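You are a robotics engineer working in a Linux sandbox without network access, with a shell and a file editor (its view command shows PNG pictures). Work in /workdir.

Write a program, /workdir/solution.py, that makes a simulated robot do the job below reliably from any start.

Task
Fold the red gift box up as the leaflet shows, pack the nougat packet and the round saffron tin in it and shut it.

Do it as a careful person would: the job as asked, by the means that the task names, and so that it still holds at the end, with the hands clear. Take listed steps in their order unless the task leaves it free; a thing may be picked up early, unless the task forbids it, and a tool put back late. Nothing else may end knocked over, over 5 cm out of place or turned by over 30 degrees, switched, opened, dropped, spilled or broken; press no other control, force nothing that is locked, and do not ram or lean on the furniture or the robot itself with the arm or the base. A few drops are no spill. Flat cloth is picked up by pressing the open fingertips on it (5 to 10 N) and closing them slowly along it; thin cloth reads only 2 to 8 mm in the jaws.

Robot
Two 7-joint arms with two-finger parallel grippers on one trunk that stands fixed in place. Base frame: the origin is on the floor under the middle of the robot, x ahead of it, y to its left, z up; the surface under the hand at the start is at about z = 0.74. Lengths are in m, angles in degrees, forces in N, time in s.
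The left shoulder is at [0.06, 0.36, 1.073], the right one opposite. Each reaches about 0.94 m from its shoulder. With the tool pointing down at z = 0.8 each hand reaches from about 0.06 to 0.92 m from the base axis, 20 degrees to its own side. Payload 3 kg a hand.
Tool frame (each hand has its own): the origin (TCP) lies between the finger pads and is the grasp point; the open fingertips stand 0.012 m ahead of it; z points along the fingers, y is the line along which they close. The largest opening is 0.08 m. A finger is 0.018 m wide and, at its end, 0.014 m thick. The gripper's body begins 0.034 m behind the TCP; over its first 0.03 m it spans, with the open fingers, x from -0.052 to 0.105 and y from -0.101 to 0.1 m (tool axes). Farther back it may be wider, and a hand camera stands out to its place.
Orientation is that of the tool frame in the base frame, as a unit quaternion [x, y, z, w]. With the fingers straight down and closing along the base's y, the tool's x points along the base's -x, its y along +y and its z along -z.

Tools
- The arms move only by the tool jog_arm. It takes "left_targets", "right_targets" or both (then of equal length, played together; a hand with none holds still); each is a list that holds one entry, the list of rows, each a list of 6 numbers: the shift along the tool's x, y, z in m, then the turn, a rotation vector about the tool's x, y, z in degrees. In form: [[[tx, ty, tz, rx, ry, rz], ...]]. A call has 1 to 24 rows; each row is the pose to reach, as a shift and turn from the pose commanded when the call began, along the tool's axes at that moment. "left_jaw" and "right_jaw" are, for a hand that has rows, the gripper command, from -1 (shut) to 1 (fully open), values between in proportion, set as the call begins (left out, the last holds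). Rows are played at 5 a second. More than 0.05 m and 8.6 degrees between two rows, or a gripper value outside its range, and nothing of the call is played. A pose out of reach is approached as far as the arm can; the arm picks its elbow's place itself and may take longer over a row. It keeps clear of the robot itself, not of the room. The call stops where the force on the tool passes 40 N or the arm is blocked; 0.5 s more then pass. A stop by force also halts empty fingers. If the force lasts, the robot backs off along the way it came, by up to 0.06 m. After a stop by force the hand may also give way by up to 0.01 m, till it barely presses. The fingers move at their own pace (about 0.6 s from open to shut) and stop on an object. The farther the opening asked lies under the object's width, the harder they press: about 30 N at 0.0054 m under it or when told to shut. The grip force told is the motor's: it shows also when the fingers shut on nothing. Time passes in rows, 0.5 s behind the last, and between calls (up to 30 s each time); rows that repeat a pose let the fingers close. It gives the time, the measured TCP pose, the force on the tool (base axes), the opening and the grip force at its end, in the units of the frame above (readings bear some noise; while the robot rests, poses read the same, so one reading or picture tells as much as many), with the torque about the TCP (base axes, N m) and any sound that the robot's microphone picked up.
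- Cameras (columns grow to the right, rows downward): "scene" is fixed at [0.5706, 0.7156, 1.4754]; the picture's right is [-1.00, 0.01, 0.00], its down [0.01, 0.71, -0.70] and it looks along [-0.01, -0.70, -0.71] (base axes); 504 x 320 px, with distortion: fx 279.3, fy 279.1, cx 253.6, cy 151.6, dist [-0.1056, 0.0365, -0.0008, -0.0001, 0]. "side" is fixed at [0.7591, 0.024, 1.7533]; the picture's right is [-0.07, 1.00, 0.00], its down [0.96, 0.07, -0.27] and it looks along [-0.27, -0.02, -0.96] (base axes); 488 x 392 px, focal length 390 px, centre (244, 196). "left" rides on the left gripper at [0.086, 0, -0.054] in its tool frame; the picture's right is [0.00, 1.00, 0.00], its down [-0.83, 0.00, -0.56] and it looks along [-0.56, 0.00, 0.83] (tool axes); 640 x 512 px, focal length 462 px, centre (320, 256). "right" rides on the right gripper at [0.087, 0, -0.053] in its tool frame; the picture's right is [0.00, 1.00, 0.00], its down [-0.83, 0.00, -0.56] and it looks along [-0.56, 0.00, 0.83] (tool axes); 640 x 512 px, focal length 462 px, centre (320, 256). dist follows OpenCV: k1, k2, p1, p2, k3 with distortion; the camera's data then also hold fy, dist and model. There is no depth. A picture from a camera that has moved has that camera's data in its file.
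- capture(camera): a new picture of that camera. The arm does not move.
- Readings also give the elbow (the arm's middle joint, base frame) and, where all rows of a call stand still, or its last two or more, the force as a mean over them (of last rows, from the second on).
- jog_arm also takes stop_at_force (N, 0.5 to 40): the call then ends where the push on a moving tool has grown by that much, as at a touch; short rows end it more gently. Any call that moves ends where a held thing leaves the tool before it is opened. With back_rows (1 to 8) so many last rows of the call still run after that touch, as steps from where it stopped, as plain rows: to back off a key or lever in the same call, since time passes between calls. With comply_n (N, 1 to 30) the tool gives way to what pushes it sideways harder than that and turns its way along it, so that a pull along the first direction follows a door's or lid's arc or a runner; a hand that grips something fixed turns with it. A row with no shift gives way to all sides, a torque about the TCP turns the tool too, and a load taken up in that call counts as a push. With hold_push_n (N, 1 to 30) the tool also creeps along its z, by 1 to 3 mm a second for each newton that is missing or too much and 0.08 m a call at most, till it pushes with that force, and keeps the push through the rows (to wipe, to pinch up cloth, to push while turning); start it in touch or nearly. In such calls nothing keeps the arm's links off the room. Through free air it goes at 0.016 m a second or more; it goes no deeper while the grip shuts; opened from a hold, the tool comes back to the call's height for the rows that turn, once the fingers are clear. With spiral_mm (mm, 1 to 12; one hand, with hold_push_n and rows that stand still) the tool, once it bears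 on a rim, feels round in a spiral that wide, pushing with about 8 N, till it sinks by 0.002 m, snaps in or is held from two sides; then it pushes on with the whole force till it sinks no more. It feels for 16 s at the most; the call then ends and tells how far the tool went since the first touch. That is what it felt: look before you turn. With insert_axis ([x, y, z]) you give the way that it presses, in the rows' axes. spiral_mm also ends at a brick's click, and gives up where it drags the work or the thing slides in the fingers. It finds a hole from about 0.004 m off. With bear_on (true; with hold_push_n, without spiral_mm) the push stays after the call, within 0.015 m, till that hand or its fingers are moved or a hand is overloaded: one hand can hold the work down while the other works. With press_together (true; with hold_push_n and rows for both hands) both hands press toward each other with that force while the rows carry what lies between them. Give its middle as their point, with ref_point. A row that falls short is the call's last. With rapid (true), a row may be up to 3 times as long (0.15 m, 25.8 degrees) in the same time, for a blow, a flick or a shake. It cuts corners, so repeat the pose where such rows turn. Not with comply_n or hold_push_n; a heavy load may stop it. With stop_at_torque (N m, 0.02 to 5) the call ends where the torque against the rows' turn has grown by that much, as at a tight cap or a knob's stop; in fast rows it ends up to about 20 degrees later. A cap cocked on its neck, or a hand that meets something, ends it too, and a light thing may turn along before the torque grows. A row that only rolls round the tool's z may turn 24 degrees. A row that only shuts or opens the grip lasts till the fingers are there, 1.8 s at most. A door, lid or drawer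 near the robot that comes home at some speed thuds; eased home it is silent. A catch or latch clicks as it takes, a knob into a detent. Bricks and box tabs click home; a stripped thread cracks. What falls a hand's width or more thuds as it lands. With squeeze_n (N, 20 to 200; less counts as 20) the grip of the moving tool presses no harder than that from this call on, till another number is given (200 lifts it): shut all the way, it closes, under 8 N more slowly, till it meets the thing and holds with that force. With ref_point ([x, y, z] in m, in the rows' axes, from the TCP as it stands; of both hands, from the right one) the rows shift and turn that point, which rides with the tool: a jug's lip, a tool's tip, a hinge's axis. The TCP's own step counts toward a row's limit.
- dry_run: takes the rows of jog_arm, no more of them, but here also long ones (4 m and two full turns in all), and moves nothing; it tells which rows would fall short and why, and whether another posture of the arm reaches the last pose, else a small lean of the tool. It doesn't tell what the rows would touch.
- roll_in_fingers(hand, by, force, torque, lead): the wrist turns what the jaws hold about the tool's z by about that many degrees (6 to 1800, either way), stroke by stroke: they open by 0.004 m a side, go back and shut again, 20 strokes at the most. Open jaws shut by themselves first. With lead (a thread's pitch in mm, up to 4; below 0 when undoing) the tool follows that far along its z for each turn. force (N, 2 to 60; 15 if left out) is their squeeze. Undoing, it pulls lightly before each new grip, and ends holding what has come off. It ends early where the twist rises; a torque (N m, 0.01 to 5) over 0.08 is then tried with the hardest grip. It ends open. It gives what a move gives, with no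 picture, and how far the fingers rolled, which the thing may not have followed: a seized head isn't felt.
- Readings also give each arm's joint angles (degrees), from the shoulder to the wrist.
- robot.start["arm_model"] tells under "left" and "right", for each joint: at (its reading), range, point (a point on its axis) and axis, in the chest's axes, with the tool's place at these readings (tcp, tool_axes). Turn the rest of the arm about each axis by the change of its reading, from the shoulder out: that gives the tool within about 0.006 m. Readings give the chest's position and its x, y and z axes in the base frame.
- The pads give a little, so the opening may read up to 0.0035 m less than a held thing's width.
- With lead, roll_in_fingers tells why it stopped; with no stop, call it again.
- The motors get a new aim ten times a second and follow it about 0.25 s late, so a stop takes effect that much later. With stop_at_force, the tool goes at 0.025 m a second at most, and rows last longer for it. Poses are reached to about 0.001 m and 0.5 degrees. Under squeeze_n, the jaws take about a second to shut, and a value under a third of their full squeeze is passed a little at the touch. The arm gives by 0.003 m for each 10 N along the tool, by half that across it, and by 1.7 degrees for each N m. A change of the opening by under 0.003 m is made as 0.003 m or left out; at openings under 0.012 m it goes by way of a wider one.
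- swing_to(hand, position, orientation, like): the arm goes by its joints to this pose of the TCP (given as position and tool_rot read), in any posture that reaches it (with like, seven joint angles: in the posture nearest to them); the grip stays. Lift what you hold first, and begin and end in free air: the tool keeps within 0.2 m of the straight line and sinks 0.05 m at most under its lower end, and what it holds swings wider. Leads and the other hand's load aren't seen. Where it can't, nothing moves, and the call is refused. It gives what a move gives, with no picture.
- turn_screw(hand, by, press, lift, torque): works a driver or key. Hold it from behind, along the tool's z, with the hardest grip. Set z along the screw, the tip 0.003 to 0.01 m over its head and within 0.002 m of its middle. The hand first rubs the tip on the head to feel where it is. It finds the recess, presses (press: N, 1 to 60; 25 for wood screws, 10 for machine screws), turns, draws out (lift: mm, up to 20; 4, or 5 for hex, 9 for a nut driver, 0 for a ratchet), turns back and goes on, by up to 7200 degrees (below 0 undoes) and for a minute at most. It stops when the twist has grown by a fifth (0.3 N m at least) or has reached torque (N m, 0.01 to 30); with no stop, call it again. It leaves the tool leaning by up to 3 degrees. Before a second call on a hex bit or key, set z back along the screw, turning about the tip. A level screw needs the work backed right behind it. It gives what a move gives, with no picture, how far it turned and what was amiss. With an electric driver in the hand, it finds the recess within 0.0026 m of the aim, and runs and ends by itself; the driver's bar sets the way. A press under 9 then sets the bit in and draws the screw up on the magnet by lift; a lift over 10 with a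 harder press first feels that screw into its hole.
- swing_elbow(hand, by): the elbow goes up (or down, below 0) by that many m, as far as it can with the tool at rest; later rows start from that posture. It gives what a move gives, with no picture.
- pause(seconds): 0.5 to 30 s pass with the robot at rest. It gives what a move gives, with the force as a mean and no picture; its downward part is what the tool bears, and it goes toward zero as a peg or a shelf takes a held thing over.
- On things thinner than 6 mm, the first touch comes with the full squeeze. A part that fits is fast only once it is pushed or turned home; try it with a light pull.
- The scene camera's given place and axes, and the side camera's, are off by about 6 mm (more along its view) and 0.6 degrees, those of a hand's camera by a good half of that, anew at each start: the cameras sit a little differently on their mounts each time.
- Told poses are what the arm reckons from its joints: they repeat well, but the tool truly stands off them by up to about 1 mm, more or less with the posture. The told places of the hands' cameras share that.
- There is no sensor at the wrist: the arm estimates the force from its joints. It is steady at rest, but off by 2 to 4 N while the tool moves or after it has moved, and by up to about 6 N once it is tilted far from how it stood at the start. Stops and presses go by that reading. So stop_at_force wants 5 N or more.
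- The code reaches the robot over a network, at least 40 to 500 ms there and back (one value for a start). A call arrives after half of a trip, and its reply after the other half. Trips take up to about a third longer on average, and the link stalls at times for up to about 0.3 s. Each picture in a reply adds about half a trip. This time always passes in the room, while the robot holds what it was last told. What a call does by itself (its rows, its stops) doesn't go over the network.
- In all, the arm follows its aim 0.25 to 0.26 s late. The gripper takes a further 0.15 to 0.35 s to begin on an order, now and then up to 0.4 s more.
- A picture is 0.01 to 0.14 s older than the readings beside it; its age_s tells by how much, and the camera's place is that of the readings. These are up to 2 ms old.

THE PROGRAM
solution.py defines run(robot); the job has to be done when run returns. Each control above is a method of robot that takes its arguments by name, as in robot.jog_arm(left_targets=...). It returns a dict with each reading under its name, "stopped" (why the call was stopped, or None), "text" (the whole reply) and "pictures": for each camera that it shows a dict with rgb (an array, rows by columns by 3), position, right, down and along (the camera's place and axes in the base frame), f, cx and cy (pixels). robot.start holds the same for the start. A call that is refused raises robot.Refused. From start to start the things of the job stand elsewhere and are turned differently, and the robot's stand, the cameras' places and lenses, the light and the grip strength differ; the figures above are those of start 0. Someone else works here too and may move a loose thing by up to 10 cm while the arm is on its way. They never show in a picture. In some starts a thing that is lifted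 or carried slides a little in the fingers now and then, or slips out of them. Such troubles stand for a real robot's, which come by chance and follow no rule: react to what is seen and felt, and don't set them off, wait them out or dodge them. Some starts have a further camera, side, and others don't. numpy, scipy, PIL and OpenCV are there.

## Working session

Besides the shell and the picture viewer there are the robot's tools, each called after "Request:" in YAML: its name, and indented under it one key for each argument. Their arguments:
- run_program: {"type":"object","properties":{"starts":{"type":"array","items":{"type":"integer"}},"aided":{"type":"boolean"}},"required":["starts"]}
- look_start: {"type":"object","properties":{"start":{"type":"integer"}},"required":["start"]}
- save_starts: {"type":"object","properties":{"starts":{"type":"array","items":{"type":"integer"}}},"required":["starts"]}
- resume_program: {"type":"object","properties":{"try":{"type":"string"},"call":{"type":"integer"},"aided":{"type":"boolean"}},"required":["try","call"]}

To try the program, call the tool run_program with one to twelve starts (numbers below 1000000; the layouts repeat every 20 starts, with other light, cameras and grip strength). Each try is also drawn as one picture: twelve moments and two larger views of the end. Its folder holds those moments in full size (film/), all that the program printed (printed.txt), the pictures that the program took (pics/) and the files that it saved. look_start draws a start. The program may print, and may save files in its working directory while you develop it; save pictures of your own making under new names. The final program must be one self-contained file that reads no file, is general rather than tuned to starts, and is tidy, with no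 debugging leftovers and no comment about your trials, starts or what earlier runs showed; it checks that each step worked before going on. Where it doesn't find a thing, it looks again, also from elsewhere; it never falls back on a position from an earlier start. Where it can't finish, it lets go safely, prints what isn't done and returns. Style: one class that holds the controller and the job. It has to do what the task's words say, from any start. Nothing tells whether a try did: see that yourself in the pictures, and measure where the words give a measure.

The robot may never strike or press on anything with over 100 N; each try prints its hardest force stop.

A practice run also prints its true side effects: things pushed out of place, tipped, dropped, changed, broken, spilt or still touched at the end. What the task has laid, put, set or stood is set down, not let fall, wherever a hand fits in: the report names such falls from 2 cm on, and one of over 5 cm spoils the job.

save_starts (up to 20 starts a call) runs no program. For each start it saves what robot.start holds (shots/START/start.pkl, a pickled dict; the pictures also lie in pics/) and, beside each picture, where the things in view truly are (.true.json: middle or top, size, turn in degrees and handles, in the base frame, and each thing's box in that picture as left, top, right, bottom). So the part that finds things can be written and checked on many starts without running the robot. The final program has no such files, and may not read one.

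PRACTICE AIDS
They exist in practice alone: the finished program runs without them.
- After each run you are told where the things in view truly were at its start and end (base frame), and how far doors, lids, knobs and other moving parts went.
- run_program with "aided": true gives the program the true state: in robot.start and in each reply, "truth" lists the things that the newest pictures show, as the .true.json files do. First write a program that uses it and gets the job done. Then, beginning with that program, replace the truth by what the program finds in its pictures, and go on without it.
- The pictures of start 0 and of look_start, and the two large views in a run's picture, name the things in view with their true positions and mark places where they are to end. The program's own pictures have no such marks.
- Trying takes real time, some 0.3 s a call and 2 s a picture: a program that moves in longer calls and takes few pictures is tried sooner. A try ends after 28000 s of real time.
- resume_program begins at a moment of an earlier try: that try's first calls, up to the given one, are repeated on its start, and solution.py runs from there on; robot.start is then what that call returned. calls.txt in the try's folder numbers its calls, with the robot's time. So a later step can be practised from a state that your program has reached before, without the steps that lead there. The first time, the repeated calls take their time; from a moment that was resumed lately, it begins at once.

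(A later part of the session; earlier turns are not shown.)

```bash
cd /workdir; cat src/c_see.py src/d_fetch.py
```

```text
    # ---- Seeing ----

    @staticmethod
    def as_view(camera, picture, origin=(0, 0, TABLE)):
        """A picture with its camera's data, and where it shows red card and green mat."""
        rgb = cv2.GaussianBlur(picture["rgb"].astype(np.float32), (0, 0), 0.8) + 8
        red, green, blue = np.log(rgb).transpose(2, 0, 1)
        mat = (red - green < -0.03) & (green - (red + blue) / 2 > 0.07)
        return dict(picture, camera=camera, smooth=rgb, card=red - green > 0.42, mat=mat,
                    redness=red - green, greenness=np.maximum(green - np.maximum(red, blue), 0),
                    position=np.array(picture["position"]) * 1000 - origin,
                    axes=np.array([picture["right"], picture["down"], picture["along"]]).T)

    def look(self, *cameras):
        """Views of the given hands or fixed cameras, taken once the arms have come to rest."""
        self.wait(0.7)
        views = []
        for camera in cameras:
            name = NAME.get(camera, camera)
            picture = self.robot.capture(camera=name)["pictures"][name]
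            views.append(self.as_view(name, picture, self.origin.get(camera, (0, 0, TABLE))))
        return views

    def optics(self, view, errors=None):
        """The camera's place and axes, put right by what is known of its mount's error."""
        error = (self.mount_error if errors is None else errors).get(view["camera"], np.zeros(6))
        return view["position"] + view["axes"] @ error[:3], view["axes"] @ turned(error[3:], 1)

    def project(self, view, points):
        """Pixels of points in the base frame; far outside the picture where out of view."""
        position, axes = self.optics(view)
        x, y, depth = np.moveaxis((points - position) @ axes, -1, 0)
        x, y = x / np.maximum(depth, 1e-3), y / np.maximum(depth, 1e-3)
        r2 = np.minimum(x * x + y * y, 2)
        k1, k2 = view.get("dist", (0, 0))[:2]
        scale = 1 + k1 * r2 + k2 * r2 * r2
        return np.stack([view["cx"] + view["f"] * x * scale,
                         view["cy"] + view.get("fy", view["f"]) * y * scale], axis=-1)

    def on_plane(self, view, pixels, z, errors=None):
        """Points at height z that a hand's camera shows at these pixels."""
        position, axes = self.optics(view, errors)
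        rays = at_height((pixels - (view["cx"], view["cy"])) / view["f"], 1) @ axes.T
        return position + rays * (z - position[2]) / rays[..., 2:]

    def sample(self, view, image, points, outside=0.0):
        column, row = np.moveaxis(self.project(view, points) - 0.5, -1, 0)
        return map_coordinates(image.astype(np.float32), [row, column], order=1, cval=outside)

    def search_blank(self, views):
        """Rough place of the flat blank anywhere on the table, and how well it matches there."""
        cell, reach = 5, 320
        xs, ys = np.arange(0, 1100, cell), np.arange(-600, 900, cell)
        table = at_height(np.stack(np.meshgrid(xs, ys), axis=-1), CARD)
        evidence = np.clip(sum(self.sample(v, v["card"] * 1.0 - v["mat"], table) for v in views),
                           -1, 1)
        best = (-np.inf, None)
        for yaw in range(-180, 180, 3):
            shape = np.zeros((2 * reach // cell + 1,) * 2, np.float32)
            corners = (to_base((reach, reach, yaw), at_height(OUTLINE, 0))[:, :2] / cell).round()
            cv2.polylines(shape, [corners.astype(np.int32)], True, -1, 9)
            cv2.fillPoly(shape, [corners.astype(np.int32)], 1)
            score = cv2.matchTemplate(evidence, shape, cv2.TM_CCORR) / np.abs(shape).sum()
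            row, column = np.unravel_index(score.argmax(), score.shape)
            if score.max() > best[0]:
                best = (score.max(), (xs[column] + reach, ys[row] + reach, yaw))
        return best

    def find_edges(self, view, points, normals, z, reach):
        """Pixels where card gives way to mat, within reach of the expected edge points."""
        offsets = np.linspace(-reach, reach, 33)
        lines = to_base(self.box, at_height(points[:, None] + normals[:, None] * offsets[:, None], z))
        card, mat = (self.sample(view, view[kind], lines) for kind in ("card", "mat"))
        pixels = np.linalg.norm(np.diff(self.project(view, lines[:, [0, -1]]), axis=1)[:, 0], axis=1)
        unclear = (1 - card - mat).mean(axis=1)
        clear = (card[:, :3].min(axis=1) > 0.9) & (mat[:, -3:].min(axis=1) > 0.9) \
            & (unclear * pixels < 4 + pixels / reach)
        redness = self.sample(view, view["smooth"][..., 0] - view["smooth"][..., 1], lines[clear])
        inner, outer = redness[:, :3].mean(axis=1), redness[:, -3:].mean(axis=1)
        share = (redness > (inner + outer)[:, None] / 2).mean(axis=1)
        edges = points[clear] + normals[clear] * (2 * share[:, None] - 1) * reach
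        return clear, self.project(view, to_base(self.box, at_height(edges, z)))

    def fit_box(self, views, edges, z=CARD, reaches=(14, 7, 4), calibrate=False):
        """Moves the box's place onto the edges in view; returns how many edge points agree.

        With calibrate, the views of one camera from several sides also give its mount's error.
        """
        points, normals = edges[:, :2], edges[:, 2:]
        cameras = sorted({view["camera"] for view in views}) if calibrate else []
        spread = np.tile([3, 3, 3, 0.35, 0.35, 0.35], len(cameras))
        before = np.array(self.box, float)

        def errors_of(unknowns):
            return dict(self.mount_error, **dict(zip(cameras, unknowns[3:].reshape(-1, 6))))

        def misfit(unknowns, found):
            gaps = [((to_frame(unknowns[:3], self.on_plane(view, pixels, z, errors_of(unknowns)))
                      [:, :2] - points[clear]) * normals[clear]).sum(axis=1)
                    for view, (clear, pixels) in zip(views, found)]
            return np.concatenate([(unknowns[:3] - before) / 20, 3 * unknowns[3:] / spread] + gaps)

        unknowns = np.concatenate([before] + [self.mount_error.get(c, np.zeros(6)) for c in cameras])
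        for reach in reaches:
            found = [self.find_edges(view, points, normals, z, reach) for view in views]
            fit = least_squares(misfit, unknowns, args=(found,), loss="soft_l1", f_scale=1.0)
            unknowns = fit.x
            self.box, self.mount_error = tuple(unknowns[:3]), errors_of(unknowns)
        return int((np.abs(fit.fun[len(unknowns):]) < (1.5 if self.mount_error else 4)).sum())

    def refit(self, edges=PANEL_EDGES, hands=(LEFT, RIGHT), z=CARD):
        """Corrects the box's place by what the hands see, if that is enough; returns their views."""
        before, views = self.box, self.look(*hands)
        if self.fit_box(views, edges, z, reaches=(12, 6, 3)) < 15:
            self.box = before
        return dict(zip(hands, views))

    def shows(self, view, points):
        """How much of card, and of mat, a picture shows at each of these points of the box frame."""
        return [self.sample(view, view[kind], to_base(self.box, points)) for kind in ("card", "mat")]

    def bare(self, hand, points):
        """Whether a hand sees the mat, not card, at these points of the box frame."""
        card, mat = self.shows(*self.look(hand), points)
        return mat.mean() > 2 * card.mean()

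    def spot(self, view, gift, middle, reach, floors):
        """Contrast and place of a gift's print near a point, as it lies at one of these heights."""
        cell = 0.7
        steps = np.arange(-reach - 50, reach + 50, cell)
        plane = np.stack(np.meshgrid(middle[0] + steps, middle[1] + steps), axis=-1)
        patch = at_height(np.stack(np.meshgrid(*[np.arange(-70, 71) * cell] * 2), axis=-1), 0)
        best = (-np.inf, None)
        for floor in floors:
            tint = self.sample(view, view[gift.tint], at_height(plane, floor + gift.height))
            for yaw in gift.yaws:
                along, across, _ = np.moveaxis(patch @ about_z(yaw), -1, 0)
                pattern = gift.pattern(along, across)
                weights = pattern / np.where(pattern > 0, (pattern > 0).sum(), (pattern < 0).sum())
                contrast = cv2.matchTemplate(tint, weights.astype(np.float32), cv2.TM_CCORR)
                row, column = np.unravel_index(contrast.argmax(), contrast.shape)
                if contrast.max() > best[0]:
                    best = (contrast.max(), (*plane[row + 70, column + 70], yaw))
        return best

    # ---- Bringing the flat blank to where both arms reach it ----

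    def hover(self, goals):
        """Takes upright hands to poses in free air, turning each the way its wrist allows."""
        def azimuth(rotation):
            return (np.degrees(np.arctan2(rotation[1, 0], rotation[0, 0])) - 45) % 360 + 45

        self.move({hand: [((self.aim[hand][0] + position) / 2,
                           fingers_down((azimuth(self.aim[hand][1]) + azimuth(rotation)) / 2)),
                          (position, rotation)]
                   for hand, (position, rotation) in goals.items()}, jaw=0)

    def locate_blank(self):
        """Finds the flat blank, looking again from above where the first pictures are not enough."""
        for ahead, apart in ((None, None), (480, 220), (400, 380), (600, 300)):
            if ahead:
                self.hover({hand: (np.array([ahead, 60 - hand * apart, 340.0]),
                                   fingers_down(180 + 45 * hand)) for hand in NAME})
            views = self.look(LEFT, RIGHT, "scene")
            match, self.box = self.search_blank(views)
            if match > 0.45 and self.fit_box(views[:2], BLANK_EDGES) > 40:
                return
        raise Trouble("the flat box is not to be seen")

    def route(self):
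        """Places that lead the blank to FOR_LONG_WALLS, clear of the leaflet and the board."""
        def excess(place):
            corners = to_base(place, at_height(OUTLINE, 0))
            return np.array([max(0, corners[:, 0].max() - FAR_LIMIT),
                             min(0, corners[:, 1].min() - RIGHT_LIMIT), 0])

        start = np.array(self.box)
        way = FOR_LONG_WALLS - start
        way[2] = wrapped(way[2])
        count = int(max(np.hypot(*way[:2]) / 8, abs(way[2]) / 3)) + 1
        places = []
        for share in np.linspace(0, 1, count + 1):
            place = start + share * way
            allowed = np.abs(excess(start)) * max(0, 1 - 1.5 * share)
            places.append(place - excess(place) + np.clip(excess(place), -allowed, allowed))
        return places

    @staticmethod
    def strain(cage, place):
        """By how many mm the fingertips at a cage would be outside the arms' easy reach."""
        left, right = to_base(place, at_height(cage, 0))[:, :2]
        slant = np.degrees(np.arctan2(abs(left[0] - right[0]), left[1] - right[1]))
        reach = np.linalg.norm(left - SHOULDER[LEFT]), np.linalg.norm(right - SHOULDER[RIGHT])
        return max(360 - min(reach), max(reach) - 770, 350 - min(left[0], right[0]), 3 * (slant - 50))

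    def plan_drag(self):
        """The cage that takes the blank farthest along its route, and that part of the route."""
        places = self.route()
        strains = np.array([[self.strain(cage, place) for place in places] for cage in CAGES])
        limit = max(0, strains.min(axis=0).max() + 10)
        lengths = np.cumprod(strains <= limit, axis=1).sum(axis=1)
        best = max(range(len(CAGES)), key=lambda i: (lengths[i], -strains[i, :lengths[i] or 1].max()))
        return CAGES[best], places[:lengths[best]]

    def drag_blank(self):
        """Sets a fingertip into two opposite corners of the blank and slides it between them."""
        cage, places = self.plan_drag()
        middle_yaw = places[len(places) // 2][2]
        turns = {hand: fingers_down(0 if abs(wrapped(middle_yaw - 235 - 25 * hand)) < 90 else 180)
                 for hand in NAME}
        low = dict.fromkeys(NAME, 0.0)

        def spots(*stations):
            ways = {hand: [] for hand in NAME}
            for hand, spot, other in zip(NAME, np.array(cage), np.array(cage[::-1])):
                for gap, z, frame in stations:
                    point = at_height(spot + gap * np.sign(spot - other), z + low[hand])
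                    ways[hand].append(self.pose(point, turns[hand], frame=frame))
            return ways

        self.hover({hand: way[0] for hand, way in spots((8, 140, None)).items()})
        for height in (40, 6):
            planned = np.array(self.box)
            agreeing = self.fit_box(self.look(LEFT, RIGHT), BLANK_EDGES)
            if agreeing < 20 or np.abs(self.box - planned).max() > 8:
                self.move(spots((8, 140, planned)))
                return
            self.move(spots((8, height, None)))
        with suppress(Stopped):
            for first in range(0, len(places), 9):
                for hand, (pose,) in spots((1 if first else 8, 0, None)).items():
                    low[hand] += self.feel_mat(hand, pose)
                self.move(spots((1 if first else 8, 0, None)))
                self.move(spots(*[(1, 0, place) for place in places[first:first + 9]]), step=4.5, turn=5)
                self.box = tuple(places[first:first + 9][-1])
        self.move({hand: [self.shifted(hand, (0, 0, z)) for z in (5, 160)] for hand in NAME}, jaw=0)

    def survey_blank(self):
        """Looks at the blank from three sides with each hand, for its place and the cameras'.

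        Where the two arms see it at different places, each gets an origin that makes them agree.
        """
        x, y = np.clip(self.box[:2], (420, 0), (570, 300))
        views = []
        for swivel in (-60, 0, 60):
            self.hover({LEFT: (np.array([x + 10, y + 135, 180]), fingers_down(160 + swivel)),
                        RIGHT: (np.array([x + 10, y - 135, 180]), fingers_down(260 - swivel))})
            views.append(self.look(LEFT, RIGHT))
        places = []
        for own in zip(*views):
            if self.fit_box(own, BLANK_EDGES, reaches=(14, 10, 7, 4), calibrate=True) < 120:
                return False
            places.append(self.box)
        self.box = tuple(np.mean(places, axis=0))
        for hand, place in zip(NAME, places):
            gap = at_height(np.subtract(place, self.box)[:2], 0)
            self.origin[hand] = self.origin[hand] + gap
            self.aim[hand] = self.aim[hand][0] - gap, self.aim[hand][1]
        return True

    def fetch_blank(self):
        for _ in range(9):
            self.mount_error = {}
            self.locate_blank()
            if not self.survey_blank():
                continue
            off = np.subtract(self.box, FOR_LONG_WALLS)
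            if np.hypot(*off[:2]) < 15 and abs(wrapped(off[2])) < 4:
                return
            self.drag_blank()
        raise Trouble("the flat box does not come to where both hands reach it")
```

```bash
cd /workdir; cat src/e_hold.py src/f_walls.py src/g_sides.py
```

```text
    # ---- Holding and sliding the box ----

    def hold_base(self):
        """The left hand presses on the base, out of the front wall's way."""
        rotation = fingers_down(90, 24)

        def over(z):
            return self.touching((0, 44, z), rotation, DOWN)

        self.go(LEFT, self.pose((0, 45, 110), rotation), over(8), jaw=60)
        self.press(LEFT, over, 21)

    def hold_panel(self, hand):
        """A hand presses on the flat side panel of its side."""
        rotation = mirrored(hand, 0, 22)

        def over(z):
            return self.touching((hand * 178, 0, z), rotation, DOWN)

        self.go(hand, self.pose((hand * 190, -10, 110), rotation), over(8), jaw=76)
        self.press(hand, over, 22)

    def hold_rim(self, hand):
        """A hand presses on the top of its side wall, leaning out of the wing's way."""
        rotation = mirrored(hand, 0, 45)

        def over(z):
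            return self.pose((hand * 80.5, 0, 66 + z), rotation, (-9, 0, TIP))

        self.go(hand, self.pose((hand * 140, 0, 130), rotation), over(10), jaw=76)
        self.press(hand, over, 13)

    def stop_pressing(self, hand):
        self.go(hand, self.shifted(hand, (0, 0, 20)), self.shifted(hand, (hand * 30, 0, 115)))

    def at_front_wall(self, hand, y=-57, z=50, x=45, frame=None):
        return self.pose((hand * x, y, z), mirrored(hand, 0, 22), (0, 0, 0), frame)

    def holds_card(self, hand):
        return 0.9 < self.opening(hand) < 4.5

    def pinch_front(self, hand):
        """A hand takes the front wall between its fingers, which also sets that wall upright."""
        self.go(hand, self.at_front_wall(hand, -70, 130, 170), self.at_front_wall(hand, -66, 100),
                self.at_front_wall(hand, -64, 50), jaw=40)
        self.go(hand, *[self.at_front_wall(hand)] * 2, jaw=16, step=3)
        self.set_jaw(hand, 8, rows=2)
        self.set_jaw(hand, 0, squeeze_n=30)
        self.go(hand, self.at_front_wall(hand, z=48), step=1)
        if not self.holds_card(hand):
            raise Trouble("the front wall is not between the fingers")

    def release_front(self, hand):
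        self.go(hand, *[self.at_front_wall(hand)] * 4, self.at_front_wall(hand, -60, 100),
                self.at_front_wall(hand, -70, 130, 170), jaw=28)

    def slide(self, goal, grip):
        """The left hand, posed by grip in each frame, slides the box; the right keeps beside it."""
        start = np.array(self.box)
        places = [start + share * (goal - start) for share in np.linspace(0, 1, 9)[1:]]
        beside, rotation = to_frame(start, self.aim[RIGHT][0]), about_z(-start[2]) @ self.aim[RIGHT][1]
        self.move({LEFT: [grip(place) for place in places],
                   RIGHT: [self.pose(beside, rotation, (0, 0, 0), place) for place in places]},
                  step=10, turn=4)
        self.box = goal

    def slide_by_front(self, goal):
        self.slide(goal, lambda place: self.at_front_wall(LEFT, frame=place))
        self.go(LEFT, self.at_front_wall(LEFT, z=48))

    # ---- Front and back wall, ears ----

    def feel_edge(self, hand, finger, outward, expected):
        """Slides a fingertip over the mat to a flap's edge; returns its distance and the mat's z."""
        self.go(hand, finger(expected + 12, 5))
        low = self.feel_mat(hand, finger(expected + 12, 0))
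        self.go(hand, finger(expected + 12, low), finger(expected + 7, low), step=2)
        free = self.force(hand) @ outward
        for distance in np.arange(expected + 6, expected - 8, -1):
            self.go(hand, finger(distance, low))
            push = self.force(hand) @ outward - free
            if push > 4.5:
                return distance + push / 3, low
        return expected, low

    def lift_edge(self, hand, rotation, hinge, outward, length, top=90, lean=0):
        """Raises a flat flap by its free edge, with the back of a finger.

        A first push on the edge bends the crease a little; the second gets well under the edge.
        """
        hinge, outward = at_height(hinge, 0), at_height(outward, 0)
        axis = np.cross((0, 0, 1), outward)
        back = -np.sign(rotation[:, 1] @ outward)

        def finger(distance, z, up=0, tilt=0):
            return self.pose(hinge + distance * outward + (0, 0, z), turned(axis, tilt - 1.5) @ rotation,
                             (0, back * (THICK + 0.26 * up), TIP - up))

        def bitten(angle):
            c, s = cos_sin(angle)
            return finger((radius + np.interp(angle, (25, 50), (0, 1.5))) * c, 1.5 + radius * s, 6,
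                          np.interp(angle, (25, 65), (0, lean)))

        for overlap in (3.5, 5, 2.5, 6.5, 4):
            felt, low = self.feel_edge(hand, finger, outward, length)
            hinge += (felt - length) * outward
            radius = length - overlap
            arc = [cos_sin(angle) for angle in (0, 2, 5, 9, 14, 20, 26, 32) + (38,) * 13]
            with suppress(Stopped):
                self.go(hand, finger(radius + 0.5, low),
                        *[finger(radius * c, low + radius * s) for c, s in arc])
                self.go(hand, finger(length + 6, low + radius * 0.55), finger(length + 8, low + 4),
                        finger(length + 7, low + 0.5), step=8)
                radius = length - 2.5
                self.go(hand, finger(length + 2, low + 0.5),
                        bitten(np.degrees(np.arcsin((low + 5) / radius))), step=2)
                self.go(hand, *[bitten(a) for a in (9, 13, 19, 26, 33, *range(40, top + 1, 10))], step=12)
                beneath = grid(range(30, 49, 6), range(-36, 37, 12), 0) @ np.array([outward, axis, DOWN])
                if self.bare(hand, hinge * np.abs(outward) + beneath):
                    return
            self.go(hand, finger(length + 12, 65))
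        raise Trouble("a flap does not come up from the table")

    def fold_front_wall(self):
        """Raises the front wall and creases it far over, so that it springs back to upright."""
        def pushing(angle, radius=44, swivel=1, rise=0):
            c, s = cos_sin(angle)
            rotation = about_x(np.interp(angle, (70, 130), (10, 15))) @ fingers_down(-90 * swivel)
            return self.touching((27, -57 - radius * c, 1 + radius * s + rise), rotation, (0, 1, 0))

        self.swing(LEFT, self.pose((0, 60, 200), fingers_down(90, 20)), POSTURE[LEFT])
        self.swing(RIGHT, self.pose((27, -140, 200), fingers_down(0)), POSTURE[RIGHT])
        self.hold_base()
        self.go(RIGHT, self.pose((27, -138, 150), fingers_down(0)), jaw=0)
        self.lift_edge(RIGHT, fingers_down(0), (27, -56), (0, -1), 60, top=70, lean=12)
        self.go(RIGHT, *[pushing(72, swivel=share) for share in np.linspace(0, 1, 10)],
                *[pushing(angle) for angle in range(80, 151, 10)])
        self.wait(9)
        self.go(RIGHT, *[pushing(angle) for angle in (130, 110, 90)], pushing(70, 50),
                pushing(60, 70), pushing(60, 70, rise=50))

    def raise_back_wall(self):
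        """Takes the tuck flap and leads the lid over the box, which draws the back wall up."""
        rotation = fingers_down(180)

        def tips(y, z):
            return self.pose((-15, y, z), rotation)

        def leading(wall, lid):
            (c1, s1), (c2, s2) = cos_sin(wall), cos_sin(wall + lid)
            taut = np.interp(wall, (0, 40), (110, 112.5))
            return self.pose((-15, 56 + 62 * c1 + taut * c2, 1 + 62 * s1 + taut * s2),
                             about_x(np.clip(wall - 120, 0, 20)) @ rotation, (0, 0, TIP + 26))

        self.go(LEFT, self.pose((0, 50, 60), fingers_down(90, 20)), tips(303, 100), jaw=0)
        self.set_elbow(LEFT)
        self.hold_panel(RIGHT)
        self.refit(BLANK_EDGES[BLANK_EDGES[:, 1] > -55])
        self.lift_edge(LEFT, rotation, (-15, 228), (0, 1), 53)
        self.go(LEFT, tips(275, 40), tips(298, 30), tips(298, 62), step=12)
        self.go(LEFT, tips(262, 62), tips(262, 28), tips(250, 28), tips(238, 30), tips(226, 30),
                jaw=34, step=10)
        self.set_jaw(LEFT, 0, rows=4, squeeze_n=20)
        if not self.holds_card(LEFT):
            raise Trouble("the tuck flap is not between the fingers")
        self.go(LEFT, *[leading(0, lid) for lid in (5, 15, 25)],
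                *[leading(wall, 20) for wall in (*range(10, 131, 10), *[135] * 8, *range(130, 69, -10))],
                step=25)
        self.go(LEFT, *[self.aim[LEFT]] * 3, self.shifted(LEFT, (0, 0, 65)), jaw=40)

    def crease_back_wall(self):
        """Pushes the back wall far over from behind, so that it springs back to upright."""
        def pushing(angle, gap=0, rise=0):
            c, s = cos_sin(angle)
            rotation = fingers_down(90, np.interp(angle, (80, 125), (38, 15)))
            return self.touching((10, 57 + 54 * c + gap, 1 + 54 * s + rise), rotation, (0, -1, 0))

        self.go(LEFT, self.pose((0, 190, 260), fingers_down(135, 10)), pushing(75, 100, 120),
                pushing(75, 60), pushing(75, 15), jaw=30)
        self.go(LEFT, *[pushing(angle) for angle in (*range(80, 141, 10), 151)], step=10)
        self.wait(9)
        self.go(LEFT, *[pushing(angle) for angle in range(140, 79, -10)], pushing(75, 60),
                pushing(75, 100, 120), self.pose((0, 190, 270), fingers_down(135, 10)))
        if not self.bare(LEFT, grid(range(-40, 41, 10), range(110, 171, 10), 0)):
            raise Trouble("the back wall does not stay up")
        self.go(LEFT, self.pose((-30, -70, 270), fingers_down(180)))

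    def turn_for_ears(self):
        """The left hand slides the box by its front wall to where the ears are within reach."""
        def tips(y, z, frame=None):
            return self.pose((-30, y, z), fingers_down(180), frame=frame)

        self.set_elbow(LEFT)
        self.go(LEFT, tips(-64, 90), tips(-62, 40), jaw=40)
        self.go(LEFT, tips(-57, 40), step=3)
        self.set_jaw(LEFT, 0, rows=4, squeeze_n=20)
        if not self.holds_card(LEFT):
            raise Trouble("the front wall is not between the fingers")
        self.stop_pressing(RIGHT)
        self.slide(FOR_EARS, lambda place: tips(-57, 40.5, place))
        self.hold_panel(RIGHT)
        self.go(LEFT, *[tips(-57, 40)] * 3, tips(-77, 42), tips(-95, 42), tips(-85, 50),
                tips(-80, 100), jaw=40)

    def fold_front_ear(self, hand):
        def pushing(angle, gap=0, rise=0):
            slant = np.interp(angle, (55, 105), (1, 0))
            z = np.interp(angle, (0, 30, 60), (17, 18, 22)) + rise
            radius, off = np.interp(angle, (90, 135), (39, 41)), 1 + gap
            c, s = cos_sin(angle)
            return self.pose((hand * (83.5 + radius * c + off * s), -60 + radius * s - off * c, z),
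                             fingers_down(-90, 9 * slant, -15 * slant * hand),
                             (-HALF_FINGER * np.clip((90 - angle) / 15, -1, 1), hand * THICK, TIP))

        self.set_elbow(hand)
        self.go(hand, pushing(0, 32, 80), jaw=0)
        self.refit()
        self.go(hand, pushing(0, 32), pushing(0, 14))
        self.go(hand, *[pushing(angle) for angle in range(0, 166, 15)], step=10)
        self.wait(4)
        self.go(hand, *[pushing(angle) for angle in (150, 135, 120, *range(110, 69, -5))],
                pushing(70, 5, 80), step=15)

    def fold_back_ear(self, hand):
        """The inner face of the rear finger hooks the ear from behind, below the lid's wing."""
        def hooking(angle, out=0, gap=0, rise=0):
            c, s = cos_sin(angle)
            radius, off = np.interp(angle, (0, 30, 90, 110), (45, 42, 42, 38)) + out, 1 + gap
            rotation = mirrored(hand, -min(angle, 90), np.interp(angle, (10, 30, 70), (38, 28, 12)))
            return self.pose((hand * (83.5 + radius * c + off * s), 59.5 - radius * s + off * c,
                              np.interp(angle, (10, 30), (32, 28)) + rise), rotation,
                             (-9 * np.clip((angle - 90) / 20, 0, 1), -hand * 25, TIP))

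        self.set_elbow(hand)
        self.go(hand, self.pose((hand * 190, -50, 95), mirrored(hand, 0, 15)), hooking(0, 45, 26, 40),
                hooking(0, 35, 26), hooking(0, 0, 26), hooking(0, 0, 12), jaw=50)
        self.go(hand, *[hooking(angle) for angle in (*range(0, 151, 15), 160)], step=10)
        self.wait(5)
        self.go(hand, *[hooking(angle) for angle in (140, 120, 110, *range(100, 69, -5))],
                hooking(70, 3, 5, 72), step=12)

    def ear_stands(self, hand, end):
        """Whether an ear's pale cut edge runs along the side of the base, from its front or back end."""
        self.go(hand, self.pose((hand * 150, -70, 110), fingers_down(-90)), jaw=0)
        across = grid(hand * np.arange(66, 94, 0.5), end * np.arange(32, 47, 2), 55)
        card, mat = self.shows(self.refit()[hand], across)
        return (1 - card - mat).max(axis=0).mean() > 0.6

    def fold_ears(self, hand):
        """One hand folds both ears of its side while the other presses on its panel."""
        for fold, end in ((self.fold_front_ear, -1), (self.fold_back_ear, 1)):
            self.insist(hand, partial(fold, hand), partial(self.ear_stands, hand, end),
                        "an ear does not stay folded in")
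        self.stop_pressing(-hand)
        self.set_elbow(hand)
        self.hold_panel(hand)

    def straighten_walls(self):
        """Pushes the front and the back wall upright again, as the ears have levered them out."""
        def tips(y, z, face=1):
            return self.pose((-40, y, z), fingers_down(-90), (-HALF_FINGER * face, 0, TIP))

        self.set_elbow(LEFT)
        self.go(LEFT, self.pose((-150, -70, 110), fingers_down(-90)), jaw=0)
        self.refit()
        self.go(LEFT, tips(-105, 100), tips(-105, 38))
        self.go(LEFT, tips(-91, 38), tips(-59, 38), step=6)
        self.go(LEFT, tips(-72, 38), step=1.5)
        self.go(LEFT, tips(-90, 100), tips(-70, 260), tips(185, 260, -1), tips(185, 180, -1))
        self.go(LEFT, tips(130, 185, -1), tips(100, 195, -1), tips(30, 195, -1), step=12)
        self.go(LEFT, tips(90, 195, -1), step=5)
        self.go(LEFT, tips(100, 260, -1), self.pose((-230, -20, 260), fingers_down(-90)),
                self.pose((-230, -20, 130), fingers_down(-90)))

    # ---- Side walls ----

    def fold_side_wall(self, hand):
        """Raises a side panel, rolls its inner half over the ears and clicks its tabs home."""
        rotation = fingers_down(-90)

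        def finger(x, z, jaw=0, y=-3):
            return self.pose((hand * x, y, z), rotation, (0, hand * (THICK + jaw / 2), TIP))

        def curling(outer, inner, jaw):
            x, z = ((86, 1) + 61.5 * np.array(cos_sin(outer)) + 5 * np.array(cos_sin(outer + inner / 2))
                    + 45 * np.array(cos_sin(outer + inner)) + cos_sin(outer + inner - 90))
            return finger(x, z, jaw)

        def astride(x, z):
            return self.pose((hand * x, -3, z), rotation)

        self.go(hand, finger(220, 130, y=-20), jaw=0)
        self.refit(PANEL_EDGES[PANEL_EDGES[:, 0] * hand > 0])
        self.go(hand, finger(220, 60, y=-20))
        if hand == LEFT:
            self.set_elbow(hand)
        self.lift_edge(hand, rotation, (hand * 150, -20), (hand, 0), 62, top=80)
        for jaw, angles in ((0, ((5, 78), (20, 70), (30, 66), (40, 62))), (14, ((50, 60),)),
                            (28, ((62, 58),)), (42, ((75, 60),)), (52, ((88, 68), (90, 80), (90, 90)))):
            self.go(hand, *[curling(outer, inner, jaw) for outer, inner in angles], jaw=jaw, step=12)
        for angle in (10, 35, 55, 70, 82):
            c, s = cos_sin(angle)
            jaw = 7.5 + 44 * c
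            self.go(hand, *[astride(88 - jaw / 2, max(65 - 46 * s, 21))] * 2, jaw=jaw, step=8,
                    squeeze_n=20)
        self.go(hand, *[astride(84, 21)] * 8, jaw=5)
        heard = self.reading["text"]
        for newtons in (15, *[30] * 8):
            if "click" not in heard:
                self.set_jaw(hand, None, rows=8, hold_push_n=newtons, bear_on=True)
                heard += self.reading["text"]
        self.go(hand, *[astride(84, 21)] * 4, astride(84, 125), jaw=24)
        heard += self.reading["text"]
        self.swing(hand, self.pose((hand * 170, -40, 140), rotation))
        if "click" not in heard:
            raise Trouble("the tabs of a side wall do not click in")

    def fold_left_wall(self):
        self.stop_pressing(RIGHT)
        self.refit()
        self.pinch_front(RIGHT)
        self.fold_side_wall(LEFT)

    def fold_right_wall(self):
        self.pinch_front(LEFT)
        self.release_front(RIGHT)
        self.slide_by_front(FOR_RIGHT_WALL)
        self.set_elbow(LEFT)
        self.fold_side_wall(RIGHT)
        self.slide_by_front(FOR_PACKING)
        self.release_front(LEFT)
```

```bash
cd /workdir; cat src/h_pack.py src/i_lid.py src/j_job.py dev/h.py dev/lg.sh
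```

```text
    # ---- Packing ----

    def find_gift(self, gift):
        """Looks down on the table beside the box, from one place after another."""
        for x, y in ((470, -190), (600, -170), (520, -360), (370, -200), (500, -20)):
            self.go(RIGHT, (np.array([x, y, 330.0]), fingers_down(180, -20)), jaw=68)
            contrast, place = self.spot(*self.look(RIGHT), gift, (x - 20, y), 250, (BOARD / 2,))
            if contrast > 0.1:
                return place
        raise Trouble(f"the {gift.name} is not to be seen")

    def sight_gift(self, gift, near):
        """Place of a gift under the right hand, and the height of the board or mat it lies on."""
        view, = self.look(RIGHT)
        contrast, place = self.spot(view, gift, near, 40, range(0, 13, 3))
        if contrast < 0.15:
            raise Trouble(f"the {gift.name} is no longer where it was")
        beside = to_base(place, grid(range(-20, 21, 5), (-30, 30), BOARD / 2))
        floor = 0 if self.sample(view, view["mat"], beside).mean() > 0.6 else BOARD
        return self.spot(view, gift, place, 10, (floor,))[1], floor

    def take_gift(self, gift):
        def over(z):
            return self.pose((gift.off_middle, 0, floor + 9 + z), fingers_down(0, 5), frame=place)

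        place, floor = self.find_gift(gift), BOARD
        self.go(RIGHT, over(90))
        place, floor = self.sight_gift(gift, place)
        self.go(RIGHT, over(60), over(25))
        self.go(RIGHT, over(0), stop_at_force=8)
        contrast, now = self.spot(*self.look(RIGHT), gift, place, 10, (floor - 2, floor, floor + 2))
        if contrast < 0.1 or np.hypot(*np.subtract(now, place)[:2]) > 6:
            raise Trouble(f"the {gift.name} is no longer where it was")
        self.set_jaw(RIGHT, 0, rows=6, squeeze_n=20)
        self.go(RIGHT, over(35), step=20, carrying=True)
        if not self.holds(gift):
            raise Slipped(f"the {gift.name} is not between the fingers")

    def holds(self, gift):
        return abs(self.opening(RIGHT) - gift.width) < 5

    def put_gift(self, gift):
        x, y = np.subtract(gift.slot, (0, gift.off_middle))

        def tips(x, y, z):
            return self.pose((x, y, z), about_y(gift.roll) @ fingers_down(-90, 5))

        self.go(RIGHT, tips(245, -25, 65), tips(170, -25, 95), tips(x, y - 10, 95), tips(x, y, 80),
                tips(x, y, gift.tips_z + 22), step=25, carrying=True)
        with suppress(Stopped):
            self.go(RIGHT, tips(x, y, gift.tips_z), stop_at_force=8, carrying=True)
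        self.set_jaw(RIGHT, self.opening(RIGHT) + 4.5, rows=4)
        self.go(RIGHT, tips(x, y, 75), step=20)

    def refit_foot(self):
        self.go(RIGHT, self.pose((150, -110, 130), fingers_down(-45)))
        self.refit(FOOT_EDGES, (RIGHT,), z=0.5)

    def packed(self, gift):
        """Whether the right hand, looking in over the front wall, sees a gift on the box's floor."""
        self.go(RIGHT, self.pose((0, -25, 130), fingers_down(-90, -5)))
        contrast, place = self.spot(*self.look(RIGHT), gift, self.box, 80, (CARD, CARD + 4))
        self.refit_foot()
        x, y, _ = to_frame(self.box, at_height(place[:2], 0))
        return contrast > 0.12 and abs(x) < 62 and abs(y) < 36

    def set_down(self, gift):
        """Lowers a gift that the right hand holds onto whatever is under it, and leaves it there."""
        if self.holds(gift):
            with suppress(Stopped):
                self.go(RIGHT, self.shifted(RIGHT, (0, 0, 18 - self.aim[RIGHT][0][2])), stop_at_force=8)
            self.set_jaw(RIGHT, gift.width + 5, rows=4)
        self.rise(RIGHT, 140)

    def pack(self, gift):
        for _ in range(6):
            try:
                self.take_gift(gift)
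                self.put_gift(gift)
            except Trouble as trouble:
                print(f"Looking again: {trouble}")
                self.set_down(gift)
            if self.packed(gift):
                return
        raise Trouble(f"the {gift.name} does not get into the box")

    # ---- The lid ----

    def fold_wing(self, hand):
        """The rear finger sweeps a wing forward, then both fingers crease it against the lid."""
        rotation = mirrored(hand, 0, 55)

        def sweeping(angle, radius, gap=0):
            c, s = cos_sin(angle)
            off = 1 + gap
            return self.pose((hand * (78 + radius * c + off * s), 55 - radius * s + off * c, 121), rotation,
                             (-9, hand * (24 + np.interp(angle, (70, 110), (THICK, 0))), TIP))

        def tips(x, y, z=121):
            return self.pose((hand * x, y, z), rotation, (-9, 0, TIP))

        self.go(hand, self.pose((hand * 230, -20, 150), rotation), jaw=48)
        self.set_elbow(hand)
        self.go(hand, self.pose((hand * 220, 105, 130), rotation), sweeping(0, 75, 14), sweeping(0, 36, 14))
        self.go(hand, *[sweeping(angle, np.interp(angle, (0, 65, 135), (36, 42, 34)))
                        for angle in range(0, 136, 15)], step=10)
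        for jaw in (32, 22, 10):
            self.go(hand, *[tips(54, 56.5 - jaw / 2)] * 2, jaw=jaw, squeeze_n=20)
        self.wait(5)
        self.go(hand, tips(54, 51.5), tips(54, 50), tips(60, 46), tips(100, 46, 131), jaw=40, step=8)
        self.go(hand, self.pose((hand * 170, 20, 170), rotation))

    def wing_folded(self, hand):
        self.go(hand, self.pose((hand * 150, -40, 240), mirrored(hand, 0, 10)))
        return self.bare(hand, grid(hand * np.arange(102, 123, 4), 54, range(115, 141, 5)))

    def fold_wings(self):
        def fold(hand):
            self.insist(hand, partial(self.fold_wing, hand), partial(self.wing_folded, hand),
                        "a wing of the lid does not stay folded")

        self.pinch_front(RIGHT)
        fold(LEFT)
        self.hold_rim(LEFT)
        self.release_front(RIGHT)
        fold(RIGHT)

    @staticmethod
    def on_tuck(lid, tuck, distance):
        """Point of the tuck flap, for the lid's angle from upright and the flap's angle to the lid."""
        (c1, s1), (c2, s2) = cos_sin(lid), cos_sin(lid + tuck)
        return np.array([10, 56.5 - 110 * s1 - distance * s2, 63 + 110 * c1 + distance * c2])

    def fold_tuck(self):
        """Bends the tuck flap forward between the fingers, then creases it with the palm."""
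        def gripping(lid, tuck, distance=35):
            return self.pose(self.on_tuck(lid, tuck, distance), about_x(lid + tuck) @ fingers_down(0),
                             (0, 0, 0))

        def palming(lid, tuck, shift=(0, 0, 0)):
            return self.pose(self.on_tuck(lid, tuck, 54) + shift,
                             about_x(max(0, lid + tuck - 90)) @ fingers_down(0), (0, 40, -34))

        self.go(RIGHT, self.pose((170, 20, 270), fingers_down(0, 25)), gripping(0, 0, 85), gripping(0, 0),
                jaw=60)
        self.set_jaw(RIGHT, 20, rows=2)
        self.set_jaw(RIGHT, 0, rows=4, squeeze_n=20)
        if not self.holds_card(RIGHT):
            raise Trouble("the tuck flap is not between the fingers")
        self.go(RIGHT, *[gripping(-tuck / 4, tuck) for tuck in (10, 20, 30, 40, *[50] * 10)])
        self.go(RIGHT, *[gripping(-12.5, 50)] * 3, palming(-3, 25, (0, -22, 15)), jaw=80)
        self.go(RIGHT, palming(-5, 35), palming(-8, 50), palming(-14, 70), palming(-18, 90),
                palming(-20, 108), palming(-20, 125), step=10)
        self.wait(5)
        self.go(RIGHT, palming(-15, 105), palming(-8, 80), palming(-8, 80, (0, 0, 65)), step=15)

    def tuck_folded(self):
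        """Whether the right hand sees the tuck flap reach forward from the top of the lid."""
        self.go(RIGHT, self.pose((10, 70, 235), fingers_down(0)), jaw=56)
        flap = np.array([self.on_tuck(-10, 71, distance) for distance in range(22, 41, 3)])
        card, _ = self.shows(*self.look(RIGHT), flap + grid(range(-72, -63, 2), 0, 0))
        return card.mean() > 0.5

    def close_lid(self):
        """Takes lid and tuck flap between the fingers and leads the flap in behind the front wall."""
        rotation = fingers_down(0)

        def astride(lid, tuck, jaw):
            slope = max(np.tan(np.radians(lid)), 0)
            depth = (jaw - 2) / (slope - np.tan(np.radians(lid + tuck)))
            return self.pose(self.on_tuck(lid, tuck, 0) + (0, 1 + depth * slope, -depth), rotation,
                             (0, -jaw / 2, TIP))

        def rear_tip(y, z):
            return self.pose((10, y, z), rotation, (0, -28, TIP))

        def on_lid(lid):
            behind = 110 * cos_sin(lid)[1] - 53
            return rear_tip(56.5 - behind, 64 + behind / np.tan(np.radians(lid)))

        self.go(RIGHT, rear_tip(98, 225), jaw=56)
        self.go(RIGHT, rear_tip(98, 157), step=8)
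        self.go(RIGHT, rear_tip(98, 157), astride(-8, 122, 40), astride(0, 118, 40), astride(10, 116, 40),
                jaw=40, step=6)
        for jaw, angles in ((40, ((20, 116), (30, 116))), (46, ((34, 116), (41, 116), (48, 116))),
                            (56, ((52, 116), (58, 116), (63, 114), (68, 111)))):
            self.go(RIGHT, *[astride(lid, tuck, jaw) for lid, tuck in angles], jaw=jaw, step=8)
        self.go(RIGHT, *[on_lid(lid) for lid in (72, 76, 80)], step=4)
        self.go(RIGHT, *[on_lid(lid) for lid in (84, 87, 89)], step=2)
        self.go(RIGHT, self.shifted(RIGHT, (0, 0, 60)), step=8)

    def press_lid_home(self):
        def over(z):
            return self.pose((5, -44, 66 + z), fingers_down(-90))

        self.go(RIGHT, over(45), over(10), jaw=48)
        self.press(RIGHT, over, 13)
        self.wait(4)
        self.go(RIGHT, over(10), over(65), step=20)

    def is_shut(self):
        """Whether no card stands up over the box's top or out before its front wall."""
        self.go(RIGHT, self.pose((150, -75, 110), fingers_down(-15, 15)))
        view, = self.look(RIGHT)
        above = grid(-78, range(-50, -9, 5), range(74, 85, 5))
        before = grid(range(-50, 51, 10), range(-78, -65, 6), (30, 45))
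        return all(self.shows(view, points)[0].mean() < 0.15 for points in (above, before))

    def shut_box(self):
        self.insist(RIGHT, self.fold_tuck, self.tuck_folded, "the tuck flap does not stay folded")
        self.close_lid()
        self.insist(RIGHT, self.press_lid_home, self.is_shut, "the lid does not stay shut")

    # ---- The job ----

    def fold_long_walls(self):
        self.fold_front_wall()
        self.raise_back_wall()
        self.crease_back_wall()

    def fold_all_ears(self):
        self.turn_for_ears()
        self.fold_ears(LEFT)
        self.fold_ears(RIGHT)
        self.straighten_walls()

    def clear_hands(self):
        """Lets go of whatever card the hands hold and lifts them off the box."""
        for hand in NAME:
            with suppress(Trouble, self.robot.Refused):
                self.set_jaw(hand, max(24, self.opening(hand)), rows=4)
                self.rise(hand, 250)

    def work(self):
        steps = (("bring the flat box within reach", self.fetch_blank),
                 ("fold up the front and the back wall", self.fold_long_walls),
                 ("fold in the ears", self.fold_all_ears),
                 ("fold and lock the left wall", self.fold_left_wall),
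                 ("fold and lock the right wall", self.fold_right_wall),
                 ("pack the nougat packet", partial(self.pack, NOUGAT)),
                 ("pack the saffron tin", partial(self.pack, TIN)),
                 ("fold the wings of the lid", self.fold_wings),
                 ("shut the lid", self.shut_box))
        for number, (_, step) in enumerate(steps):
            try:
                step()
            except (Trouble, self.robot.Refused) as trouble:
                print(f"Stopped: {trouble}. Not done: {'; '.join(what for what, _ in steps[number:])}.")
                break
        else:
            print("The box is folded, packed and shut.")
        self.clear_hands()


def run(robot):
    GiftBoxJob(robot).work()
"""Practice harness: logs the job against the truth, saves states for resuming."""
import sys,pickle,glob,os,time,traceback
sys.path.insert(0,'/workdir')
import numpy as np
import job
from job import *
np.set_printoptions(precision=1,suppress=True,linewidth=220)
SHORT={'front wall':'F','back wall':'B','lid':'lid','tuck flap':'tuck','left front ear':'LFe','right front ear':'RFe','left back ear':'LBe','right back ear':'RBe','left outer wall':'Lo','left wall top':'Lt','left inner wall':'Li','right outer wall':'Ro','right wall top':'Rt','right inner wall':'Ri','left lid wing':'Lw','right lid wing':'Rw'}
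class Spy:
    def __init__(s,r): s.r=r; s.start=r.start; s.n=0; s.truth={}; s.now={}; s.Refused=r.Refused; s.see(r.start); s.worst=[999,0,0]
    def see(s,r):
        if 'truth' in r: s.now={t['name']:t for t in r['truth']}; s.truth.update(s.now)
    def __getattr__(s,k):
        f=getattr(s.r,k)
        def g(**a):
            r=f(**a); s.n+=1; s.see(r); s.after(k,a,r); return r
        return g
class Dev(GiftBoxJob):
    verbose=True
    def __init__(s,robot,resume=None,at=None,box=None):
        spy=Spy(robot); spy.after=s.after; s.said=None; s.out=open('log.txt','w')
        if resume:
            st=pickle.load(open('/workdir/runs/%03d_start%d/state_%03d.pkl'%resume,'rb')); s.__dict__.update(st); s.robot=spy; spy.n=at or resume[2]
            if at: s.reading=robot.start; s.aim={h:s.measured(h) for h in NAME}; s.box=box or s.box
        else: super().__init__(spy)
    def log(s,*a): print(*a,file=s.out,flush=True)
    def say(s,*a): s.log(*a); print(*a)
    def state(s):
        b=s.robot.truth.get('red gift box'); o=''
        if b and s.box is not None:
            e=to_frame(s.box,np.array(b['centre'])*1000-(0,0,TABLE)); o='[%+.0f %+.0f %+.0f%s] '%(e[0],e[1],wrapped(b['yaw']-s.box[2]),' tilt%d'%b['tilt'] if b['tilt'] else '')
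        for k,v in SHORT.items():
            t=s.robot.truth.get('red gift box '+k)
            if t and abs(t['now'])>2.5: o+='%s=%.0f '%(v,t['now'])
        for k in('nougat packet','round saffron tin'):
            t=s.robot.truth.get(k)
            if t and s.box is not None and getattr(s,'items',0): o+='%s%s%s '%(k[:3],to_frame(s.box,np.array(t['centre'])*1000-(0,0,TABLE)).round().astype(int),'tilt%d'%t['tilt'] if t.get('tilt') else '')
        return o
    def find_gift(s,g): s.items=1; return super().find_gift(g)
    def spot(s,v,g,*a):
        r=super().spot(v,g,*a); t=s.robot.truth.get('round saffron tin' if g is TIN or g.name==TIN.name else g.name)
        s.log('   spot %.2f'%r[0],np.array(r[1]),t and np.array(t['centre'][:2])*1000-r[1][:2]); return r
    def after(s,k,a,r):
        f=sys._getframe(2); names=[]
        while f and len(names)<3:
            if f.f_code.co_filename.endswith('job.py') and f.f_code.co_name not in('move','go','set_jaw','look','wait','<listcomp>'): names.append('%s:%d'%(f.f_code.co_name,f.f_lineno))
            f=f.f_back
        o='#%d %s %s'%(s.robot.n,k[:5],names[0] if names else '')
        if k=='capture': o+=' '+a['camera']
        else:
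            s.reading=r
            for h in NAME:
                if NAME[h]+'_targets' in a or a.get('hand')==NAME[h]:
                    q=r[NAME[h]+'_joint angles']; F=s.force(h) if s.box is not None else np.zeros(3)
                    o+=' | %s p%s F%s w%.0f q4 %.0f q6 %.0f q7 %.0f'%(NAME[h][0],to_frame(s.box or (0,0,0),s.measured(h)[0]).round().astype(int),F.round().astype(int),s.opening(h),q[3],q[5],q[6])
            for l in r['text'].split('\n'):
                if not l.startswith(('t:','left_','right_','chest','left joints','right joints','stops so far')): o+='\n   >> '+l[:250]
            if r['stopped'] and 'left the tool' not in r['stopped']: print('STOP',s.robot.n,names,r['stopped'][:90])
        st=s.state()
        if st!=s.said: o+='\n      '+st
        s.said=st; s.log(o)
    def mark(s,tag):
        pickle.dump({k:v for k,v in s.__dict__.items() if k not in('robot','out')},open('state_%03d.pkl'%s.robot.n,'wb'))
        (s.say if tag=='end' else s.log)('== %d t%.0f %s %s'%(s.robot.n,s.reading['t'],tag,s.state()))
    def fit_box(s,*a,**k):
        n=super().fit_box(*a,**k); s.log('   fit',n,np.array(s.box),s.state()[:14],*['%s %s'%(c[0],np.r_[e[:3],e[3:]*10]) for c,e in s.mount_error.items() if k.get('calibrate')]); return n
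    def feel_edge(s,hand,finger,outward,expected):
        r=super().feel_edge(hand,finger,outward,expected); s.log('   felt %+.1f low %.1f'%(r[0]-expected,r[1]),s.state()[:14]); return r
    def shows(s,v,P):
        r=super().shows(v,P); s.log('   shows card %.2f mat %.2f edge %.2f'%(r[0].mean(),r[1].mean(),(1-r[0]-r[1]).max(axis=0).mean())); return r
    def whole(s,skip=0):
        ok=s.steps(*['fetch_blank','fold_front_wall','raise_back_wall','crease_back_wall','turn_for_ears',('fold_ears',LEFT),('fold_ears',RIGHT),'straighten_walls','fold_left_wall','fold_right_wall',('pack',NOUGAT),('pack',TIN),'fold_wings','shut_box'][skip:])
        s.clear_hands(); s.mark('end')
    fine=()
    def move(s,ways,**k):
        f=sys._getframe(1)
        while f.f_code.co_name in('go','set_jaw'): f=f.f_back
        if f.f_code.co_name not in s.fine: return super().move(ways,**k)
        for ps in zip(*ways.values()): super().move({h:[p] for h,p in zip(ways,ps)},**k)
    def steps(s,*steps):
        for st in steps:
            name,*args=st if isinstance(st,tuple) else (st,)
            try: getattr(s,name)(*args)
            except Trouble as e: s.say('TROUBLE',name,e); return False
            s.mark(name+''.join(' %s'%(getattr(a,'name',a),) for a in args))
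        return True
#!/bin/bash
# lg.sh RUN_START FROM TO [grep -v pattern]
r=${1%%_*}; s=${1#*_}
sed -E 's/jog_a //; s/ q4 [-0-9]+ q6 [-0-9]+ q7 [-0-9]+//g; s/LFe=(89|9[01]) RFe=(89|9[01]) LBe=90 RBe=90 Lo=90 Lt=(89|9[01]) Li=(89|9[01]) Ro=90 Rt=(89|9[01]) Ri=(89|9[01])//; s/F=(89|9[01]) B=(89|9[01])//' /workdir/runs/$(printf %03d $r)_start$s/log.txt | paste -sd' ' | sed 's/  */ /g; s/ #/\n#/g; s/ == [^#]*/\n/g' | awk -v a=$2 -v b=$3 '{n=substr($1,2)+0} n>=a&&n<=b' | grep -v -E "${4:-zzzz}" | sed -E 's/ \| / /g; s/\[ /[/g; s/captu //' | cut -c1-${W:-150}
```

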